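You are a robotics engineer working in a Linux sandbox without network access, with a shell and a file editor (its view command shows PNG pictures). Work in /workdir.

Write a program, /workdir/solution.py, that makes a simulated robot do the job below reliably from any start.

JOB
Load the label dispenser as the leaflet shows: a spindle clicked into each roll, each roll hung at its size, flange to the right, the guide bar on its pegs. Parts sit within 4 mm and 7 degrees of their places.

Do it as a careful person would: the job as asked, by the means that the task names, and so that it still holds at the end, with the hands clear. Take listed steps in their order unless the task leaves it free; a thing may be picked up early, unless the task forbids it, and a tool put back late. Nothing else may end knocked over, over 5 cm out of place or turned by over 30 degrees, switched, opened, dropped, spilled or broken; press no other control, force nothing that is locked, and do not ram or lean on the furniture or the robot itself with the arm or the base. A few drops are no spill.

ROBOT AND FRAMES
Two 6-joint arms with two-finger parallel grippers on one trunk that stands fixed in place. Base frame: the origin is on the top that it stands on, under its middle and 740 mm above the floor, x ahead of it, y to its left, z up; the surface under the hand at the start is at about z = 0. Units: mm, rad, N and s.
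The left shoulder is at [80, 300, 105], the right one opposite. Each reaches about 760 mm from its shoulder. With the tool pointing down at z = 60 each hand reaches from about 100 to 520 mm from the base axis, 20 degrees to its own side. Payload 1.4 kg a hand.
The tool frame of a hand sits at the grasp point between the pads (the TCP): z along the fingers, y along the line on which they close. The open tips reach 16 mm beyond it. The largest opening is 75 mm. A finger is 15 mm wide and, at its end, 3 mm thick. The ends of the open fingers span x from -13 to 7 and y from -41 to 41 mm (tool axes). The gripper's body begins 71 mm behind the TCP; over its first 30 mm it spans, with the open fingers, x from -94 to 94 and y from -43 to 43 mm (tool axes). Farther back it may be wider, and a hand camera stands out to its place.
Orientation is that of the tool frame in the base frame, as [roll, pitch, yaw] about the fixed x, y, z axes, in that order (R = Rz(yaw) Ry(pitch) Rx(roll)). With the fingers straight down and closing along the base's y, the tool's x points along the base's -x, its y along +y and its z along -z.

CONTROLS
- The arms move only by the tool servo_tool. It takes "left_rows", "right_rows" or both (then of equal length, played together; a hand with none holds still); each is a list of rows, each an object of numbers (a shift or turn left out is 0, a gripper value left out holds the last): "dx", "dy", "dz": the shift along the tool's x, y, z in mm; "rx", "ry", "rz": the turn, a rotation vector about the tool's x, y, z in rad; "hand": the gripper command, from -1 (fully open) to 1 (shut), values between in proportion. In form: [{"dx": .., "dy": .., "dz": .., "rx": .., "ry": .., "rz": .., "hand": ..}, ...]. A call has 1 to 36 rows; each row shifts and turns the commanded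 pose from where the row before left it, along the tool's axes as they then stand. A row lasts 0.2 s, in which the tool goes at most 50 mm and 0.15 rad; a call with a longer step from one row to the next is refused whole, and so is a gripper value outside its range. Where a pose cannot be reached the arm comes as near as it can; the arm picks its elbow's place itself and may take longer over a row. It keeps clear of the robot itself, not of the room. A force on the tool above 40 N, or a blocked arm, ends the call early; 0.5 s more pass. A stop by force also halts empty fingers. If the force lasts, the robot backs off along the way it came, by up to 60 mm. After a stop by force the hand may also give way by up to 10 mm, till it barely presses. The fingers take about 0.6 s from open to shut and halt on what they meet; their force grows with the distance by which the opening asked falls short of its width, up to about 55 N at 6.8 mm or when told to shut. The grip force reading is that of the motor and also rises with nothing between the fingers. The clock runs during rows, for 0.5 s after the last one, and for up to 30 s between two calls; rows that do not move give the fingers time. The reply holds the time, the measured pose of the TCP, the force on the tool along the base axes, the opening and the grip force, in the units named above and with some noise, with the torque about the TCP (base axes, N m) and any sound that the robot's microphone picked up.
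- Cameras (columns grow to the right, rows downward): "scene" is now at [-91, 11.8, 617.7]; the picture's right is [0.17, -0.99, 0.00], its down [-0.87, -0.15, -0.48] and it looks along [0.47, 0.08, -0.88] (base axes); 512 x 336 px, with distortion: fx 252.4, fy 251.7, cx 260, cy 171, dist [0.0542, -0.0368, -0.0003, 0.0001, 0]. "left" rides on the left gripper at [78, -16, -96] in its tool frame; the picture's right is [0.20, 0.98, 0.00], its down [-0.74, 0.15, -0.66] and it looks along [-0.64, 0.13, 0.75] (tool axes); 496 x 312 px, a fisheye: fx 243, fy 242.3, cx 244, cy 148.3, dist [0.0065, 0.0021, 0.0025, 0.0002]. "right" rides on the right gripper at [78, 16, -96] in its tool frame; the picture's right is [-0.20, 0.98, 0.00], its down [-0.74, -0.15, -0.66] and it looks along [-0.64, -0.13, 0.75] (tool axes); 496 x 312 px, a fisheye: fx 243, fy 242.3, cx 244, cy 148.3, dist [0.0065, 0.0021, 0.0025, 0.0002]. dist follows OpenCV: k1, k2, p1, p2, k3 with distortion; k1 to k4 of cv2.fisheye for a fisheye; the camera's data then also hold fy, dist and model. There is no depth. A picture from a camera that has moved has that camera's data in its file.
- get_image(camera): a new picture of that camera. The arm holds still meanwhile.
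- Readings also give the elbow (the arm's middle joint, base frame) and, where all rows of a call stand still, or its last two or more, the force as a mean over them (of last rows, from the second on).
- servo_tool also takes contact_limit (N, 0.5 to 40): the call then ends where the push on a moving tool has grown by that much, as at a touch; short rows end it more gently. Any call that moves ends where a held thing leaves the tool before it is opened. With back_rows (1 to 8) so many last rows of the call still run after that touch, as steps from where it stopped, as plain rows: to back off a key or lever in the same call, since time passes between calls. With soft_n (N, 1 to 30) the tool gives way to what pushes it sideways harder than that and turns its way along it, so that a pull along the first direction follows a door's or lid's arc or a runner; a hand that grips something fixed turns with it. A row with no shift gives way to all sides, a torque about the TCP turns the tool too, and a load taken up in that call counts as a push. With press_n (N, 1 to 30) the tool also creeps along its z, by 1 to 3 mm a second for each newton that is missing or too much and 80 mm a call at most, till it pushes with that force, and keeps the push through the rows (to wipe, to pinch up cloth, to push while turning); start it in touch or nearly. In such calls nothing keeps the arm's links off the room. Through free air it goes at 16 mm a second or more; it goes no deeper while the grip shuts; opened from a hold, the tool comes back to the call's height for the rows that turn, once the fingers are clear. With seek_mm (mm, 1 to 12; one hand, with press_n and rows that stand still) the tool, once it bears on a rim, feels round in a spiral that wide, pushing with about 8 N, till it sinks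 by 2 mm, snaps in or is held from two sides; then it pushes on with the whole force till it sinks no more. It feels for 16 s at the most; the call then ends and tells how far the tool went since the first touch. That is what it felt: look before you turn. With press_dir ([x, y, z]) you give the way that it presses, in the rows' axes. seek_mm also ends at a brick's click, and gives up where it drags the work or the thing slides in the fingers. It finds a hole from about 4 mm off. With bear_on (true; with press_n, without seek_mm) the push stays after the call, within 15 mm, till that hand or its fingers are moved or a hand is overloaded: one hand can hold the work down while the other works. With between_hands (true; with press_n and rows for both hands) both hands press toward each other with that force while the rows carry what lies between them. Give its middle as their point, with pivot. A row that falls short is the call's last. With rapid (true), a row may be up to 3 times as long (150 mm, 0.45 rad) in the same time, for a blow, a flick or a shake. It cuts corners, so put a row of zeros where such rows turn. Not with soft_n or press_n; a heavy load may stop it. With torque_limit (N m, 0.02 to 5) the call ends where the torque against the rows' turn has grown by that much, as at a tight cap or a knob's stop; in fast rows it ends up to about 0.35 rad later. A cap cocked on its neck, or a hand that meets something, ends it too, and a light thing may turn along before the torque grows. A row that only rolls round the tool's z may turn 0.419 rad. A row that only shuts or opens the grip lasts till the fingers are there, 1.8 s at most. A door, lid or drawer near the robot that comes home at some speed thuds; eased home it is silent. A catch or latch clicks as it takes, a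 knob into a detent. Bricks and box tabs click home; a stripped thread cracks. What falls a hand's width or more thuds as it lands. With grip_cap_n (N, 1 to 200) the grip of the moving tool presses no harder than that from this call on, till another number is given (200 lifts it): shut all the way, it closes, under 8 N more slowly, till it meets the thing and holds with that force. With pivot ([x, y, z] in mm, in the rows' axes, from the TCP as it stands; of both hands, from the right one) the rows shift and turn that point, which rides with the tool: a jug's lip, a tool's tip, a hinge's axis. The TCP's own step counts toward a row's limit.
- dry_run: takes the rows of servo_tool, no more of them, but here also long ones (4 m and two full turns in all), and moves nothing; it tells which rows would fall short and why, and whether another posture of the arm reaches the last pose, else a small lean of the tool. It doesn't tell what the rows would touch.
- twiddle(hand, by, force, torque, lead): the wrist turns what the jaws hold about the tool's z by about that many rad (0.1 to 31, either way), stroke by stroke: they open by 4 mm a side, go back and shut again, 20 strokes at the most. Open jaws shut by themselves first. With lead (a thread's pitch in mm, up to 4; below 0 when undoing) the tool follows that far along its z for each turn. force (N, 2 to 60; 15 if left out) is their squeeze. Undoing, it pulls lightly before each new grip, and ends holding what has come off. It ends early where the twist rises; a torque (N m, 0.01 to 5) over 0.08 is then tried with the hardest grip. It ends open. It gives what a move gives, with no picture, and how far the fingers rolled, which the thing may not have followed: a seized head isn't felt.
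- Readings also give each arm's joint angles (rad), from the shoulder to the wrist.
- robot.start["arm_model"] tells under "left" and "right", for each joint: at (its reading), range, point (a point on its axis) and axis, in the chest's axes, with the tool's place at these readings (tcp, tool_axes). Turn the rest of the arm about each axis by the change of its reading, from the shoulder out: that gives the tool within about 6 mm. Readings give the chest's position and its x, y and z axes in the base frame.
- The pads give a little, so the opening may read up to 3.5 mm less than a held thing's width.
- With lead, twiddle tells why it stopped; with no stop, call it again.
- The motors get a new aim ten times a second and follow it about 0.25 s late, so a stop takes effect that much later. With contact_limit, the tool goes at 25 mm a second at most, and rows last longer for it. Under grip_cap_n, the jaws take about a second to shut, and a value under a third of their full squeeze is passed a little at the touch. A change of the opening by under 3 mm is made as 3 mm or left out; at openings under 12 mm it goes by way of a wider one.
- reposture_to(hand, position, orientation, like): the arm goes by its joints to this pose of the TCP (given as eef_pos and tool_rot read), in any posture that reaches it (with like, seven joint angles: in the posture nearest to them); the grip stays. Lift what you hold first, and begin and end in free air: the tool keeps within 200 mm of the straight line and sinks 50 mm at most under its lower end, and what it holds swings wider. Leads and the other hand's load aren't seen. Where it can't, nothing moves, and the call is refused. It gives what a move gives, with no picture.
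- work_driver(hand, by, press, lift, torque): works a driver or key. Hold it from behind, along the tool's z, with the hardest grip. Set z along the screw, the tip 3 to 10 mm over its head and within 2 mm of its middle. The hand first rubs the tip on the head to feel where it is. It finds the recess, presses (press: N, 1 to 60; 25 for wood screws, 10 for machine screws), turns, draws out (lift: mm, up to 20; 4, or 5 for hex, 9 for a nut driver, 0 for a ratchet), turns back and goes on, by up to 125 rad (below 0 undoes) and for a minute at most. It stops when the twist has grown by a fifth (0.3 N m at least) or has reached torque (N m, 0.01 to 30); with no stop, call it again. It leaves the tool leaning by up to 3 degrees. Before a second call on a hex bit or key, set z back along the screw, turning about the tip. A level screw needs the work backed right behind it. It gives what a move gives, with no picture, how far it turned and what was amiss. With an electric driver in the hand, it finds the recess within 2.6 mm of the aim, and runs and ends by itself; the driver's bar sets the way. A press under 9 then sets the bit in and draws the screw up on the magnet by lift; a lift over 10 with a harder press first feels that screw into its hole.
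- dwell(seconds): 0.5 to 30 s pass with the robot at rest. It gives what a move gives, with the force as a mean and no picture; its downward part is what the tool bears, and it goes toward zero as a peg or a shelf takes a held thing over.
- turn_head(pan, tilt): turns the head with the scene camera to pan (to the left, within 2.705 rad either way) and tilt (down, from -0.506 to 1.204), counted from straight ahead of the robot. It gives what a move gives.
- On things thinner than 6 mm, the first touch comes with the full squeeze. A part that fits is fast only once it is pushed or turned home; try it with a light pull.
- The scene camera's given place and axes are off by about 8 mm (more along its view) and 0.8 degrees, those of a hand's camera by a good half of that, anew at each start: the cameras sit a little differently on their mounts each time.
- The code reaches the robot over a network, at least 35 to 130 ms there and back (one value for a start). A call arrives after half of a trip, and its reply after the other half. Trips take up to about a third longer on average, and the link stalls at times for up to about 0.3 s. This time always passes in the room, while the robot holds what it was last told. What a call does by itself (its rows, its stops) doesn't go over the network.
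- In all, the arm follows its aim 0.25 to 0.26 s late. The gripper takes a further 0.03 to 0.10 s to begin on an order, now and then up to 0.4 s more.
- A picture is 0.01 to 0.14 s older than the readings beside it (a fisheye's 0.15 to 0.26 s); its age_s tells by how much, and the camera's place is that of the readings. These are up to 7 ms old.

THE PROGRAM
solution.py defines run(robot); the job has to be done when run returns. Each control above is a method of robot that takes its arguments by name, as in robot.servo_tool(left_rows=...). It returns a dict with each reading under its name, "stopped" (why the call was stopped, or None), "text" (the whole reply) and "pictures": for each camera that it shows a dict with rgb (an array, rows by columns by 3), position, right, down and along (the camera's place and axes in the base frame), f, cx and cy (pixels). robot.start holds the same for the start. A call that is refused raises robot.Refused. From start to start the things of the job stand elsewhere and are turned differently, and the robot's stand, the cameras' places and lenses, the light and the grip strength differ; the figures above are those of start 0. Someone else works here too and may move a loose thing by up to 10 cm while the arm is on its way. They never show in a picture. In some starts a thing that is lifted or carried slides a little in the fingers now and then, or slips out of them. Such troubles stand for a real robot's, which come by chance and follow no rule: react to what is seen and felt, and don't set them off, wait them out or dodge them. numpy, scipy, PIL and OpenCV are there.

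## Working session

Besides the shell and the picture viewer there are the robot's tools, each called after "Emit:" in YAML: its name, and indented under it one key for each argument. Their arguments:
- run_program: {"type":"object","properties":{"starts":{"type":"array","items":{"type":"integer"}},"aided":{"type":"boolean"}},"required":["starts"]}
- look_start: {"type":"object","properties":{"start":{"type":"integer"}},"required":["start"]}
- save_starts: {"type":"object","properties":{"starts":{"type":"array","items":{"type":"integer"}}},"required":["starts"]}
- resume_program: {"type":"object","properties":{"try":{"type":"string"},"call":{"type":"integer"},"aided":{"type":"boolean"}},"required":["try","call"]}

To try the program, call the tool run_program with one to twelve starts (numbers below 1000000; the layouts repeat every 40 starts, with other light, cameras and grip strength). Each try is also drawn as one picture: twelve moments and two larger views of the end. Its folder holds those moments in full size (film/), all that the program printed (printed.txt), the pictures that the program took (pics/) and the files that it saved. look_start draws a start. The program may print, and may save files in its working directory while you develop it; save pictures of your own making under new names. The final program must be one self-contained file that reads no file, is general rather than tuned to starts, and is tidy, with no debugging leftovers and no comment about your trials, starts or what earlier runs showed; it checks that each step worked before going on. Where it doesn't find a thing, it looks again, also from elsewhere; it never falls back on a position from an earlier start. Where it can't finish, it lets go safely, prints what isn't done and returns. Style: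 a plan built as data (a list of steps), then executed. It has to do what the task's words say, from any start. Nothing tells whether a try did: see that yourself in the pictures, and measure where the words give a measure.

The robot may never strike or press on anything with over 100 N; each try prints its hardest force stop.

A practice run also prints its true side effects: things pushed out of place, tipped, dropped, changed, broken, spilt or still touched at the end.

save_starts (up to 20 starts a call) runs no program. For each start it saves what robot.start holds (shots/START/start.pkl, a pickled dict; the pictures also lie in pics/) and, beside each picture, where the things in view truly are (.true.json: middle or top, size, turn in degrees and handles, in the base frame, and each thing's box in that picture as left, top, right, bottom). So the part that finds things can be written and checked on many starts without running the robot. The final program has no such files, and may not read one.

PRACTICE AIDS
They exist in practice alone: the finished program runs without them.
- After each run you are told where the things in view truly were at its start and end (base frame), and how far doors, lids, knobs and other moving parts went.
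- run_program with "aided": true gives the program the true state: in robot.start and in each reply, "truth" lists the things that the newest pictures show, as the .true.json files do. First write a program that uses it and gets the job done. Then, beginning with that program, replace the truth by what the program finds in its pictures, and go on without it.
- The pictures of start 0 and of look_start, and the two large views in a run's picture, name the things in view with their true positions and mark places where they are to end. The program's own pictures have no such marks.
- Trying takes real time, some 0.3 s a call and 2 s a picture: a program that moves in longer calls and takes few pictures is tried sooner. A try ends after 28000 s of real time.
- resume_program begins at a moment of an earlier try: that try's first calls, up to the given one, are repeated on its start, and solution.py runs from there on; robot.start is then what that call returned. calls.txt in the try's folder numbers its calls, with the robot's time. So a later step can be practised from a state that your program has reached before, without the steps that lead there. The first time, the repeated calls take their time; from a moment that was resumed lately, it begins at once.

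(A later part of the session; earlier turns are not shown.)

View /workdir/v/a.png

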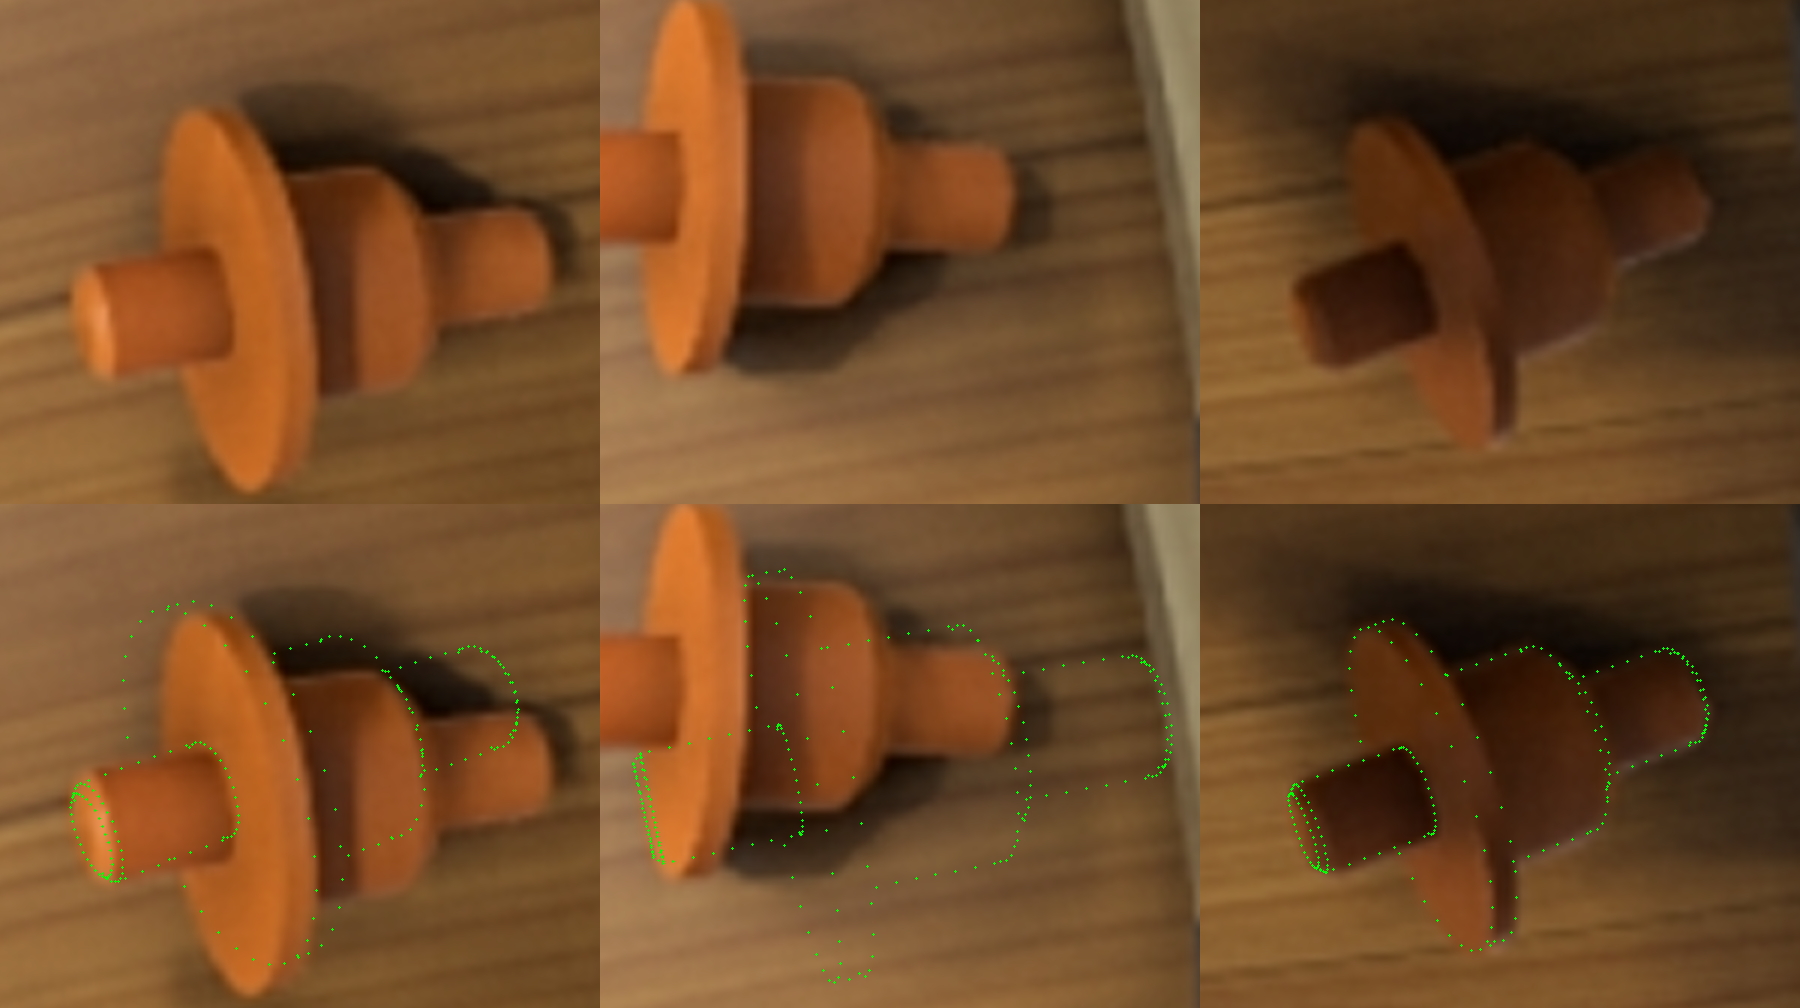

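```bash
cd /workdir && ls -la . src runs v | head -120
```

```text
.:
total 132
drwxr-xr-x  8 agent agent  4096 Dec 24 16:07 .
drwxr-xr-x 22 root  root   4096 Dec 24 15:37 ..
-rw-r--r--  1 agent agent  1991 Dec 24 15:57 cal.py
-rw-r--r--  1 agent agent  1172 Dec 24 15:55 cam.py
-rw-r--r--  1 agent agent  1285 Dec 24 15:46 e1.py
-rw-r--r--  1 agent agent  2069 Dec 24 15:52 e2.py
-rw-r--r--  1 agent agent  2091 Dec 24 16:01 e3.py
-rw-r--r--  1 agent agent  2070 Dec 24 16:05 fg.py
-rw-r--r--  1 agent agent  6081 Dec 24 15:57 fitd.pkl
-rw-r--r--  1 agent agent  5768 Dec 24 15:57 fitd.py
-rw-r--r--  1 agent agent  2513 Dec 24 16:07 fits.py
-rw-r--r--  1 agent agent  1328 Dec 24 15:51 k1.py
-rw-r--r--  1 agent agent  1499 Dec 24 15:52 kin.py
-rw-r--r--  1 agent agent  1576 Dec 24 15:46 lib0.py
-rw-r--r--  1 agent agent   655 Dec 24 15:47 mont.py
drwxr-xr-x  2 agent agent  4096 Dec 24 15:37 pics
drwxr-xr-x  6 agent agent  4096 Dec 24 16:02 runs
drwxr-xr-x 42 agent agent  4096 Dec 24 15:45 shots
-rw-r--r--  1 agent agent  5166 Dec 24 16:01 solution.py
drwxr-xr-x  2 agent agent  4096 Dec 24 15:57 src
drwxr-xr-x  3 agent agent  4096 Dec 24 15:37 start0
-rw-r--r--  1 agent agent 10245 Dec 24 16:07 t.py
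-rw-r--r--  1 agent agent   939 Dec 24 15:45 tab.py
-rw-r--r--  1 agent agent   750 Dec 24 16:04 top.py
-rw-r--r--  1 agent agent   313 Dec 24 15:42 up.py
drwxr-xr-x  2 agent agent  4096 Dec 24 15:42 v
-rw-r--r--  1 agent agent   633 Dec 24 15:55 zoom.py

runs:
total 24
drwxr-xr-x 6 agent agent 4096 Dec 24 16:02 .
drwxr-xr-x 8 agent agent 4096 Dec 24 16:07 ..
drwxr-xr-x 3 agent agent 4096 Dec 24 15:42 002_start1
drwxr-xr-x 4 agent agent 4096 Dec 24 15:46 004_start0
drwxr-xr-x 4 agent agent 4096 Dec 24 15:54 005_start0
drwxr-xr-x 4 agent agent 4096 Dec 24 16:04 006_start0

src:
total 20
drwxr-xr-x 2 agent agent 4096 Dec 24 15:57 .
drwxr-xr-x 8 agent agent 4096 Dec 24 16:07 ..
-rw-r--r-- 1 agent agent 1690 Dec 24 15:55 a_geom.py
-rw-r--r-- 1 agent agent 6042 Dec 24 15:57 b_vision.py

v:
total 7060
drwxr-xr-x 2 agent agent    4096 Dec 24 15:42 .
drwxr-xr-x 8 agent agent    4096 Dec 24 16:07 ..
-rw-r--r-- 1 agent agent 1215147 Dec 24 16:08 a.png
-rw-r--r-- 1 agent agent  999354 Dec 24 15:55 b.png
-rw-r--r-- 1 agent agent 2548339 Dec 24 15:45 m0.png
-rw-r--r-- 1 agent agent 2450584 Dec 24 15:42 m1.png
```

```bash
cd /workdir && cat src/a_geom.py src/b_vision.py kin.py lib0.py
```

```text
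import numpy as np
import cv2
from scipy import ndimage
from scipy.spatial import ConvexHull
from scipy.spatial.transform import Rotation

# ---------------------------------------------------------------- geometry (mm, rad; poses are 4 x 4)

DEG = np.pi / 180
EX, EY, EZ = np.eye(3)


def unit(v):
    v = np.asarray(v, float)
    return v / np.maximum(np.linalg.norm(v, axis=-1, keepdims=True), 1e-9)


def norm(v):
    return float(np.linalg.norm(v))


def pose(R=None, p=(0, 0, 0)):
    T = np.eye(4)
    if R is not None:
        T[:3, :3] = R
    T[:3, 3] = p
    return T


def shift(x=0.0, y=0.0, z=0.0):
    return pose(None, (x, y, z))


def turn(vector):
    return pose(cv2.Rodrigues(np.asarray(vector, float))[0])


def turn_of(T):
    return Rotation.from_matrix(T[:3, :3]).as_rotvec()


def inv(T):
    return pose(T[:3, :3].T, -T[:3, :3].T @ T[:3, 3])


def apply(T, points):
    return np.asarray(points, float) @ T[:3, :3].T + T[:3, 3]


def nudge(T, d):
    """T shifted by d[:3] and turned by d[3:] about its own origin, both in the outer frame."""
    return pose(turn(d[3:])[:3, :3] @ T[:3, :3], T[:3, 3] + d[:3])


def gap(A, B):
    """The nudge that takes B to A."""
    return np.r_[A[:3, 3] - B[:3, 3], turn_of(A @ inv(B))]


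def frame(p, z, y):
    """Pose at p with this z axis and its y axis as near to y as can be."""
    z = unit(z)
    x = np.cross(y, z)
    x = unit(x if norm(x) > 1e-6 else np.cross(np.roll(z, 1) + 0.1, z))
    return pose(np.column_stack([x, np.cross(z, x), z]), p)


def heading(angle):
    return np.array([np.cos(angle), np.sin(angle), 0.0])


def angle_between(a, b):
    return float(np.arccos(np.clip(unit(a) @ unit(b), -1, 1)))


# ---------------------------------------------------------------- shapes

def solid(points):
    """Half spaces of the convex hull of the points."""
    return np.unique(ConvexHull(np.asarray(points, float)).equations.round(4), axis=0)


def box_corners(lo, hi):
    return np.array([[x, y, z] for x in (lo[0], hi[0]) for y in (lo[1], hi[1]) for z in (lo[2], hi[2])], float)


def line(a, b, step=3.0):
    """Points along an edge, each followed by the edge's direction."""
    a, b = np.array(a, float), np.array(b, float)
    n = max(1, int(round(norm(b - a) / step)))
    return np.c_[a + (b - a) * ((np.arange(n) + 0.5) / n)[:, None], np.tile(unit(b - a), (n, 1))]


def loop(corners, step=3.0):
    return np.vstack([line(a, b, step) for a, b in zip(corners, np.roll(corners, -1, axis=0))])


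def rectangle(x0, x1, y0, y1, z, step=3.0):
    return loop([(x0, y0, z), (x1, y0, z), (x1, y1, z), (x0, y1, z)], step)


def circle(centre, radius, n=32):
    a = (np.arange(n) + 0.5) * 2 * np.pi / n
    c, s, o = np.cos(a), np.sin(a), np.zeros(n)
    return np.c_[np.c_[c, s, o] * radius + centre, -s, c, o]


def drum(x, y, r0, z0, r1, z1):
    return solid(np.vstack([circle((x, y, z0), r0, 20)[:, :3], circle((x, y, z1), r1, 20)[:, :3]]))


def hidden(eye, points, solids, skin=0.35):
    """Which points have one of the solids between them and the eye."""
    out = np.zeros(len(points), bool)
    for planes in solids:
        start = planes[:, :3] @ eye + planes[:, 3] + skin
        rate = (points - eye) @ planes[:, :3].T
        t = -start / np.where(np.abs(rate) < 1e-9, 1e-9, rate)
        out |= np.where(rate < 0, t, 0).max(1) < np.minimum(np.where(rate >= 0, t, 1).min(1), 1)
    return out


class Shape:
    """A thing as the cameras see it: sharp edges, solids, and round walls (x, y, r0, z0, r1, z1) about z."""

    def __init__(self, edges, solids=(), walls=(), bore=None):
        self.edges = np.vstack(edges)
        self.walls = list(walls)
        self.solids = list(solids) + [drum(*w) for w in self.walls]

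    def outline(self, eye):
        """The edge points that are seen from the eye, with their directions."""
        parts = [self.edges]
        for x, y, r0, z0, r1, z1 in self.walls:
            e = eye - (x, y, z0)
            c = (r0 + (r1 - r0) * e[2] / (z1 - z0)) / max(np.hypot(e[0], e[1]), 1e-6)
            if abs(c) < 0.97:
                for side in (-1, 1):
                    d = heading(np.arctan2(e[1], e[0]) + side * np.arccos(c))
                    parts.append(line(r0 * d + (x, y, z0), r1 * d + (x, y, z1), 2.0))
        parts = np.vstack(parts)
        return parts[~hidden(eye, parts[:, :3], self.solids)]


# ---------------------------------------------------------------- pictures

class View:
    """One picture with its lens; T is the camera's pose."""

    def __init__(self, picture):
        axes = np.column_stack([picture["right"], picture["down"], picture["along"]])
        self.T = pose(Rotation.from_matrix(axes).as_matrix(), picture["position"])
        self.f = np.array([picture["f"], picture.get("fy", picture["f"])])
        self.c = np.array([picture["cx"], picture["cy"]])
        self.k = np.array(picture["dist"], float)
        self.fisheye = picture["model"] == "fisheye"
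        self.rgb = np.asarray(picture["rgb"])
        self.log = np.log(cv2.GaussianBlur(self.rgb.astype(np.float32), (0, 0), 0.6) + 20)
        smooth = cv2.GaussianBlur(self.rgb.astype(np.float32), (0, 0), 0.6)
        self.smooth = smooth
        self.free = np.ones(self.rgb.shape[:2], np.uint8)

    def bend(self, t):
        k, t2 = self.k, t * t
        return 1 + t2 * (k[0] + t2 * (k[1] + (t2 * (k[2] + t2 * k[3]) if self.fisheye else 0)))

    def project(self, X):
        """Pixels of points given in the camera's frame."""
        r = np.maximum(np.hypot(X[..., 0], X[..., 1]), 1e-9)
        t = np.arctan2(r, X[..., 2])
        t = t if self.fisheye else np.tan(np.minimum(t, 1.0))
        return X[..., :2] * (t * self.bend(t) / r)[..., None] * self.f + self.c

    def rays(self, uv):
        """Directions, in the camera's frame, of these pixels."""
        d = (np.asarray(uv, float) - self.c) / self.f
        t = r = np.maximum(np.linalg.norm(d, axis=-1), 1e-9)
        for _ in range(5):
            t = r / self.bend(t)
        t = t if self.fisheye else np.arctan(t)
        return np.concatenate([d * (np.sin(t) / r)[..., None], np.cos(t)[..., None]], -1)

    def pixels(self, points):
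        return self.project(apply(inv(self.T), points))

    def on_level(self, uv, z):
        """Where the rays of these pixels meet the height z."""
        d = self.rays(uv) @ self.T[:3, :3].T
        return self.T[:3, 3] + d * ((z - self.T[2, 3]) / np.minimum(d[..., 2], -1e-3))[..., None]


def sample(image, uv, outside=0):
    shape = uv.shape[:-1]
    uv = uv.reshape(-1, 2).astype(np.float32)
    uv = np.vstack([uv, np.zeros((-len(uv) % 512, 2), np.float32)]).reshape(-1, 512, 2)
    got = cv2.remap(image, uv, None, cv2.INTER_LINEAR, borderValue=outside)
    return got.reshape((-1,) + image.shape[2:])[:int(np.prod(shape))].reshape(shape + image.shape[2:])


def edge_peaks(view, uv, normal, reach):
    """Offsets along the normals, and strengths from 0 to 1, of the colour steps near these pixels."""
    steps = np.arange(-reach - 1.5, reach + 1.6, 0.5)
    spots = uv[:, None] + steps[:, None] * normal[:, None]
    along = normal[:, None, ::-1] * (1, -1)
    colours = sum(sample(view.smooth, spots + k * along) for k in (-1, 0, 1)) / 3
    g = np.linalg.norm(colours[:, 4:] - colours[:, :-4], axis=2)
    level = colours.mean(axis=(1, 2))[:, None] + 25
    left, mid, right = g[:, :-2], g[:, 1:-1], g[:, 2:]
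    peak = (mid > left) & (mid >= right)
    offsets = steps[3:-3] + 0.25 * (left - right) / np.minimum(left + right - 2 * mid, -1e-6) * peak
    strength = np.clip((mid / level - 0.06) / 0.3, 0, 1) * peak * np.sqrt(mid / (g.max(1, keepdims=True) + 1e-6))
    usable = sample(view.free, spots[:, 3:-3]) > 0
    return offsets, strength * usable
LIMITS=np.array([[-2.58,3.01],[-1.535,2.059],[0.035,3.054],[-1.535,1.535],[0.035,3.106],[-2.059,2.059]])
SIGN={'left':-1,'right':1}
def rx(a): c,s=np.cos(a),np.sin(a); return np.array([[1,0,0],[0,c,-s],[0,s,c]])
def ry(a): c,s=np.cos(a),np.sin(a); return np.array([[c,0,s],[0,1,0],[-s,0,c]])
def rz(a): c,s=np.cos(a),np.sin(a); return np.array([[c,-s,0],[s,c,0],[0,0,1]])
FL=ry(np.pi/2)
def fk(side,q,full=False):
    s=SIGN[side]; R=rz(s*q[0]); p=np.array([60,-300.*s,105])+R@[20,0,0]; pts=[p]
    R=R@ry(q[1]); p=p+R@[0,0,264]; pts.append(p)
    R=R@ry(q[2]-np.pi/2); p=p+R@[245,0,60]; pts.append(p)
    R=R@ry(q[3]); p=p+R@[74,0,0]; pts.append(p)
    R=R@rz(-s*(q[4]-np.pi/2))@rx(s*q[5]); p=p+R@[166.3,0,-44]
    return (p,R@FL,pts) if full else (p,R@FL)
def ik(side,p,R):
    s=SIGN[side]; w=np.array(p,float)-44*R[:,0]-166.3*R[:,2]-[60,-300.*s,105]
    yaw=np.arctan2(w[1],w[0]); M=rz(-yaw)@R@FL.T
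    psi=np.arcsin(np.clip(M[1,0],-1,1)); phi=np.arctan2(-M[2,0],M[0,0]); roll=np.arctan2(-M[1,2],M[1,1])
    u=np.hypot(w[0],w[1])-20-74*np.cos(phi); v=w[2]+74*np.sin(phi)
    a,b=264,np.hypot(245,60); d=np.hypot(u,v)
    if d>=a+b or d<=abs(a-b): return None
    q1=np.arctan2(u,v)-np.arccos((a*a+d*d-b*b)/(2*a*d))
    q2=np.pi-np.arccos((a*a+b*b-d*d)/(2*a*b))+np.arctan2(60,245)
    return np.array([s*yaw,q1,q2,phi-(q1+q2-np.pi/2),np.pi/2-s*psi,s*roll])
def margin(side,p,R):
    q=ik(side,p,R)
    if q is None: return -1
    return min((q-LIMITS[:,0]).min(),(LIMITS[:,1]-q).min(),q[2]-0.45)
import numpy as np, cv2, pickle, os, time
from scipy.spatial.transform import Rotation as Rot
np.set_printoptions(precision=2, suppress=True, linewidth=160)
DOWN=np.diag([-1.,1.,-1.])
def Rz(a): return Rot.from_euler('z',a,degrees=True).as_matrix()
def Ry(a): return Rot.from_euler('y',a,degrees=True).as_matrix()
def Rx(a): return Rot.from_euler('x',a,degrees=True).as_matrix()
class Arm:
    def __init__(s,robot,side):
        s.r=robot; s.side=side; s.take(robot.start); s.cp=s.p.copy(); s.cR=s.R.copy()
    def take(s,r):
        s.last=r
        s.p=np.array(r[s.side+'_eef_pos']); s.R=Rot.from_euler('xyz',r[s.side+'_tool_rot']).as_matrix()
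    def rows(s,p,R,step=30,turn=.12,hand=None):
        rv=Rot.from_matrix(s.cR.T@R).as_rotvec(); d=np.array(p,float)-s.cp
        n=max(1,int(np.ceil(max(np.linalg.norm(d)/step,np.linalg.norm(rv)/turn))))
        rows=[]; Rc=s.cR
        for i in range(n):
            l=Rc.T@d/n
            row=dict(dx=l[0],dy=l[1],dz=l[2],rx=rv[0]/n,ry=rv[1]/n,rz=rv[2]/n)
            if hand is not None: row['hand']=hand
            rows.append({k:float(v) for k,v in row.items()}); Rc=Rc@Rot.from_rotvec(rv/n).as_matrix()
        return rows
    def go(s,p,R,step=30,hand=None,**kw):
        rows=s.rows(p,R,step,hand=hand)
        r=s.r.servo_tool(**{s.side+'_rows':rows},**kw); s.take(r)
        s.cp=np.array(p,float); s.cR=R
        print(s.side,'cmd',s.cp,'err',s.p-s.cp,np.degrees(Rot.from_matrix(s.R@R.T).as_rotvec()),'F',r[s.side+'_force'],'w',r[s.side+'_width'],r['stopped'],'t',r['time_s'],list(r['pictures']))
        return r
```

```bash
cd /workdir && cat fitd.py cal.py fits.py tab.py
```

```text
import pickle
from scipy.optimize import least_squares
np.set_printoptions(precision=2, suppress=True, linewidth=160)
names='h pitch gi th cy wb wt sw sz cz cw lw ly0 ly1 px py cr ch pr ph W D top'.split()
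v0=np.array([8,72,13.5,4.5,12,28,15.5,6.5,45,58,9.5,20,-56,-38.5,108,-27.5,7,12,3,34,125,57.5,63])
def disp(v,solids=True):
    h,pitch,gi,th,cy,wb,wt,sw,sz,cz,cw,lw,ly0,ly1,px,py,cr,ch,pr,ph,W,D,top=v
    def ln(a,b,n): 
        a,b=np.array(a,float),np.array(b,float); return np.c_[a+(b-a)*((np.arange(n)+.5)/n)[:,None],np.tile(unit(b-a),(n,1))]
    E=[];S=[];Wl=[]
    for z in (0,h):
        c=[(-W,-D,z),(W,-D,z),(W,D,z),(-W,D,z)]
        for i in range(4): E.append(ln(c[i],c[(i+1)%4],40 if i%2==0 else 20))
    if solids: S.append(solid(box_corners((-W,-D,0),(W,D,h))))
    for k in (-1,0,1):
        c=[(k*pitch-lw,ly0,h),(k*pitch+lw,ly0,h),(k*pitch+lw,ly1,h),(k*pitch-lw,ly1,h)]
        for i in range(4): E.append(ln(c[i],c[(i+1)%4],10 if i%2==0 else 5))
        for s in (-1,1):
            xs=(k*pitch+s*gi,k*pitch+s*(gi+th))
            half=[(wb,h),(wt,top),(cw,top),(sw,cz),(sw,sz)]
            prof=half+[(-a,b) for a,b in half[::-1]]
            for x in xs:
                for i,n in enumerate((12,2,2,4,4,4,2,2,12)):
                    E.append(ln((x,cy+prof[i][0],prof[i][1]),(x,cy+prof[i+1][0],prof[i+1][1]),n))
            for i in (1,2,4,5,7,8): E.append(ln((xs[0],cy+prof[i][0],prof[i][1]),(xs[1],cy+prof[i][0],prof[i][1]),1))
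            if solids:
                wm=wb+(wt-wb)*(sz-h)/(top-h)
                S.append(solid([(x,cy+a,b) for x in xs for a,b in ((wb,h),(-wb,h),(wm,sz),(-wm,sz))]))
                for m in (-1,1): S.append(solid([(x,cy+m*a,b) for x in xs for a,b in half+[(sw,h)]]))
    for s in (-1,1):
        E+=[circle((s*px,py,ch),cr,16),circle((s*px,py,ph),pr,8)]; Wl+=[(s*px,py,cr,h,cr,ch),(s*px,py,pr,ch,pr,ph)]
    return np.vstack(E),S,Wl
FM={'left':[(168,95),(182,98),(160,270),(245,270),(262,255),(292,255),(303,125),(322,120),(400,215),(415,270),(375,312),(90,312),(52,215),(120,140)],
    'right':[(175,125),(190,130),(202,250),(235,252),(252,272),(325,268),(306,105),(320,102),(365,160),(428,215),(395,312),(120,312),(88,262),(105,215)]}
def match(view,Tc,E):
    X=apply(Tc,E[:,:3]); uv=view.project(X); t=view.project(X+E[:,3:]@Tc[:3,:3].T*.5)-uv
    return uv,unit(t[:,::-1]*(1,-1)),np.linalg.norm(t,axis=1)
def soft(off,st,cur,sig):
    w=st*np.exp(-.5*((off-cur[:,None])/sig)**2); W=w.sum(1); mu=(w*off).sum(1)/(W+1e-9)
    return mu,W/(W+.15)
def fit(view,Tc,shape,sched=(12,8,5,3,2,1.3,.9,.7)):
    for sig in sched:
        E=shape.outline(inv(Tc)[:3,3]); uv,n,l=match(view,Tc,E); ok=sample(view.free,uv)>0; E,uv,n=E[ok],uv[ok],n[ok]
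        off,st=edge_peaks(view,uv,n,np.ceil(2.5*sig))
        J=np.stack([((view.project(apply(nudge(Tc,d),E[:,:3]))-uv)*n).sum(1)/d.max() for d in np.diag([.1]*3+[.001]*3)],1)
        x=np.zeros(6)
        for it in range(6):
            mu,w=soft(off,st,J@x,sig)
            x=np.linalg.solve(J.T@(J*w[:,None])+np.diag([.01]*3+[100]*3)*sig**2,J.T@(w*mu))
        Tc=nudge(Tc,x)
    return Tc,w.mean(),np.sqrt((w*(mu-J@x)**2).sum()/w.sum())
def draw(view,Tc,shape,s=3,im=None,col=(0,255,0)):
    if im is None: im=cv2.resize(view.rgb[...,::-1],None,fx=s,fy=s,interpolation=cv2.INTER_CUBIC)
    for u in view.project(apply(Tc,shape.outline(inv(Tc)[:3,3])[:,:3])): cv2.circle(im,tuple(((u+.5)*s-.5).round().astype(int).tolist()),1,col,-1)
    return im
def coarse(view,Tc,shape):
    E=shape.outline(inv(Tc)[:3,3])[:330]; uv,n,l=match(view,Tc,E)
    gx=cv2.Sobel(cv2.GaussianBlur(view.log,(0,0),1.2),cv2.CV_32F,1,0)/8; gy=cv2.Sobel(cv2.GaussianBlur(view.log,(0,0),1.2),cv2.CV_32F,0,1)/8
    best=[]
    for a in np.arange(-8,8.1,.7):
      for b in np.arange(-8,8.1,.7):
        u=uv+np.array([a,b])*DEG*243
        g=np.linalg.norm(sample(gx,u)*n[:,:1]+sample(gy,u)*n[:,1:],axis=1)
        best.append(((np.minimum(g,.1)*sample(view.free,u)).mean(),a,b))
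    s,a,b=max(best); return turn([-b*DEG,a*DEG,0])@Tc
if __name__=='__main__':
    log=[l for l in pickle.load(open('runs/005_start0/log.pkl','rb'))][:32]
    D=shift(290,24,0)@turn([0,0,-86*DEG]); v=v0.copy()
    V=[];Ts=[]
    sh=Shape(*[[disp(v)[0]],disp(v)[1],disp(v)[2]])
    for l in log:
        w=View(l['pic']); cv2.fillPoly(w.free,[np.array(FM[l['side']])],0); w.free[:2]=0; V.append(w)
        T,sc,rms=fit(w,coarse(w,inv(w.T)@D,sh),sh,(6,4,3,2,1.3)); Ts.append(T)
    for sig in (2,1.5,1.2,1,.8,.8,.7):
        E,S,Wl=disp(v); sh=Shape([E],S,Wl); dE=[(disp(v+d,False)[0][:,:3]-E[:,:3]) for d in np.eye(len(v))*.1]
        H=np.zeros((len(v),)*2); g=np.zeros(len(v)); scs=[]
        for i,w in enumerate(V):
            Ts[i],sc,rms=fit(w,Ts[i],sh,(sig,)); scs.append(sc)
            if sc<.4: continue
            Tc=Ts[i]; uv,n,l=match(w,Tc,E); ok=(sample(w.free,uv)>0)&~hidden(inv(Tc)[:3,3],E[:,:3],sh.solids)
            off,st=edge_peaks(w,uv[ok],n[ok],np.ceil(2.5*sig)); mu,wt=soft(off,st,np.zeros(ok.sum()),sig)
            J=np.stack([((w.project(apply(nudge(Tc,d),E[ok,:3]))-uv[ok])*n[ok]).sum(1)/d.max() for d in np.diag([.1]*3+[.001]*3)],1)
            K=np.stack([((w.project(apply(Tc,E[ok,:3]+d[ok]))-uv[ok])*n[ok]).sum(1)/.1 for d in dE],1)
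            K=K-J@np.linalg.solve(J.T@(J*wt[:,None]),J.T@(K*wt[:,None]))
            H+=K.T@(K*wt[:,None]); g+=K.T@(wt*mu)
        lam=np.ones(len(v)); lam[[20,22]]=1e7
        v+=np.linalg.solve(H+np.diag(lam),g)*1.3
    print(dict(zip(names,v.round(2).tolist()))); print(np.array(scs))
    pickle.dump((v,Ts,scs),open('fitd.pkl','wb'))
    for i,w in enumerate(V):
        Tt=D@inv(Ts[i]); g=gap(Tt,w.T); print(i,round(scs[i],2),g[:3],g[3:]/DEG)
    cv2.imwrite('v/a.png',np.vstack([draw(V[i],Ts[i],sh,4)[:720,400:1650] for i in (4,13)]))
import pickle
from scipy.optimize import least_squares
np.set_printoptions(precision=2, suppress=True, linewidth=160)
Rot=Rotation
exec(open('kin.py').read())
log=pickle.load(open('runs/005_start0/log.pkl','rb'))[:32]
v,Ts,scs=pickle.load(open('fitd.pkl','rb'))
D=shift(290,24,0)@turn([0,0,-86*DEG])@shift(0,-12.5,0)
def grav(side,q):
    def U(q):
        p,R,pts=fk(side,q,True); 
        return 9.81e-3*(1.0*(pts[0][2]+pts[1][2])/2+.9*(pts[1][2]+pts[2][2])/2+.4*pts[2][2]+.4*pts[3][2]+.7*(p-44*R[:,0]-100*R[:,2])[2])
    return np.array([(U(q+d)-U(q-d))/.002 for d in np.eye(6)*.001])
for side in ('left','right'):
    I=[i for i,l in enumerate(log) if l['side']==side and scs[i]>.6]
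    dat=[]
    for i in I:
        l=log[i]; r=l['read']; Tt=pose(Rot.from_euler('xyz',r[side+'_tool_rot']).as_matrix(),r[side+'_eef_pos'])
        q=ik(side,Tt[:3,3],Tt[:3,:3]); qc=ik(side,l['cp'],l['cR']); w=View(l['pic'])
        dat.append((q,qc,inv(Tt)@w.T,D@inv(Ts[i]),grav(side,q)))
    M=np.median([d[2] for d in dat],0)
    print(side,'mount spread',np.std([gap(d[2],dat[0][2])*[1,1,1,57,57,57] for d in dat],0))
    for name,use in (('off+mount',[0,1]),('+back',[0,1,3]),('+grav',[0,1,2]),('+back',[0,1,2,3]),('+base',[0,1,2,3,4])):
        def res(x):
            X=np.zeros((6,6)); X[use]=x.reshape(-1,6); out=[]
            for q,qc,Mi,Tc,g in dat:
                p,R=fk(side,q+DEG*(X[0]-X[2]*g+X[3]*np.sign(q-qc)+X[5]*(q-[0,.4,1.4,1,1.57,0]))); T=nudge(pose(R,p),X[4]*[1,1,1,0,0,DEG])@nudge(Mi,X[1]*[1,1,1,DEG,DEG,DEG])
                out.append(gap(T@shift(0,0,200),Tc@shift(0,0,200))*[1,1,1,1/DEG*3,1/DEG*3,1/DEG*3])
            return np.r_[np.ravel(out),(X*[[.3]*6,[.1]*3+[1]*3,[1,1,1,.2,.2,1],[.3]*6,[.5]*6,[1]*6]).ravel()]
        r=least_squares(res,np.zeros(6*len(use))); e=r.fun[:6*len(dat)].reshape(-1,6)/[1,1,1,3,3,3]
        print(name,'rms',np.sqrt((e**2).mean(0)),'\n',r.x.reshape(-1,6))
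    print(np.array([d[4] for d in dat]).std(0),np.array([d[4] for d in dat]).mean(0))
import pickle,json
from scipy.optimize import least_squares
np.set_printoptions(precision=2, suppress=True, linewidth=160)
src=open('fitd.py').read().split("if __name__")[0]; exec(src)
def load(f):
    p=json.load(open(f+'.json')); p['rgb']=cv2.imread(f+'.png')[...,::-1].copy(); w=View(p); side=f.split('_')[-1]
    cv2.fillPoly(w.free,[np.array(FM[side])],0); w.free[:2]=0; return w
def rev(prof,n=32):
    E=[circle((0,0,z),r,n) for r,z in prof]; W=[(0,0,a[0],a[1],b[0],b[1]) for a,b in zip(prof,prof[1:]) if abs(a[1]-b[1])>1e-6]
    return E,W
def spin(v):
    rs,f1,f0,rb,b1,rc,b0,rl,c=v
    return [(rs-c,25.5),(rs,25.5-c),(rs,f1),(20,f1),(20,f0),(rb,f0),(rb,b1),(rc,b0),(rl,b0),(rl,-25.5+c),(rl-c,-25.5)]
def sh(prof): E,W=rev(prof); return Shape(E,[],W)
def coarse2(view,Tc,shape):
    E=shape.outline(inv(Tc)[:3,3]); uv,n,l=match(view,Tc,E)
    b=cv2.GaussianBlur(view.log,(0,0),1.); gx=cv2.Sobel(b,cv2.CV_32F,1,0)/8; gy=cv2.Sobel(b,cv2.CV_32F,0,1)/8; best=[]
    for a in np.arange(-7,7.1,.4):
      for b in np.arange(-7,7.1,.4):
        u=uv+np.array([a,b])*DEG*243
        g=np.linalg.norm(sample(gx,u)*n[:,:1]+sample(gy,u)*n[:,1:],axis=1); best.append(((np.minimum(g,.1)*sample(view.free,u)).mean(),a,b))
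    s,a,b=max(best); return turn([-b*DEG,a*DEG,0])@Tc
v=np.array([6,12,9,10.7,-7.5,9,-10.5,6,.8]); P='runs/004_start0/pics/'
S=shift(299,-214,15)@turn([0,0,180*DEG])@turn([-67*DEG,0,0])@turn([0,0,0])
S=frame((299,-214,15),[0.1,-.92,.39],EX)
V=[load(P+f) for f in ('006_right','009_right','011_right','015_right')]
Ts=[fit(w,coarse2(w,inv(w.T)@S,sh(spin(v))),sh(spin(v)),(3,2,2,1.5,1.5,1))[0] for w in V]
for it in range(4):
    def cost(v):
        s=sh(spin(v)); out=0
        for w,T in zip(V[:3],Ts):
            E=s.outline(inv(T)[:3,3]); uv,n,l=match(w,T,E); off,st=edge_peaks(w,uv,n,3); out-=(st*np.exp(-.5*(off/.7)**2)).sum(1).mean()
        return out
    for k in range(len(v)-1):
        ds=np.arange(-1,1.01,.1); cs=[cost(v+np.eye(len(v))[k]*d) for d in ds]; v[k]+=ds[np.argmin(ndimage.gaussian_filter1d(cs,1))]
    Ts=[fit(w,T,sh(spin(v)),(1.2,1,.8))[0] for w,T in zip(V,Ts)]; print(v,cost(v))
for w,T in zip(V,Ts): print((w.T@T)[:3,2:].T)
ims=[]
for w,T in zip(V[:3],Ts):
    u=w.project(T[:3,3]).round().astype(int); u=np.maximum(u,[50,42])
    a=cv2.resize(w.rgb[...,::-1],None,fx=6,fy=6,interpolation=cv2.INTER_CUBIC); b=draw(w,T,sh(spin(v)),6)
    ims.append(np.vstack([i[(u[1]-42)*6:(u[1]+42)*6,(u[0]-50)*6:(u[0]+50)*6] for i in (a,b)]))
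cv2.imwrite('v/a.png',np.hstack(ims))
import json,sys
def things(i):
    out=[]
    for c in ('scene','left','right'):
        for t in json.load(open(f'/workdir/shots/{i}/pics/000_{c}.true.json'))['things']:
            if not any(t['name']==u['name'] and t['centre']==u['centre'] for u in out): out.append(t)
    return out
if __name__=='__main__':
  for i in range(40):
    T=things(i)
    s=f'{i:2d} '
    for n,a in (('dispenser base','D'),('loading block','LB'),('spindle block','SB'),('guide bar','G'),('label roll','r'),('roll spindle','s')):
        for t in T:
            if t['name']==n:
                c=t['centre']
                s+=f"{a}({c[0]:.0f},{c[1]:.0f}"+(f",{c[2]:.0f}" if a in 'rs' else '')+(f" y{t['yaw']:.0f}" if a!='r' and (a!='s' or t['tilt']) else '')+(f" t{t['tilt']}" if t['tilt'] else '')+') '
    print(s)
  print({t['name'] for i in range(40) for t in things(i)})
  print({(t['name'],tuple(t['size'])) for i in range(40) for t in things(i)})
```

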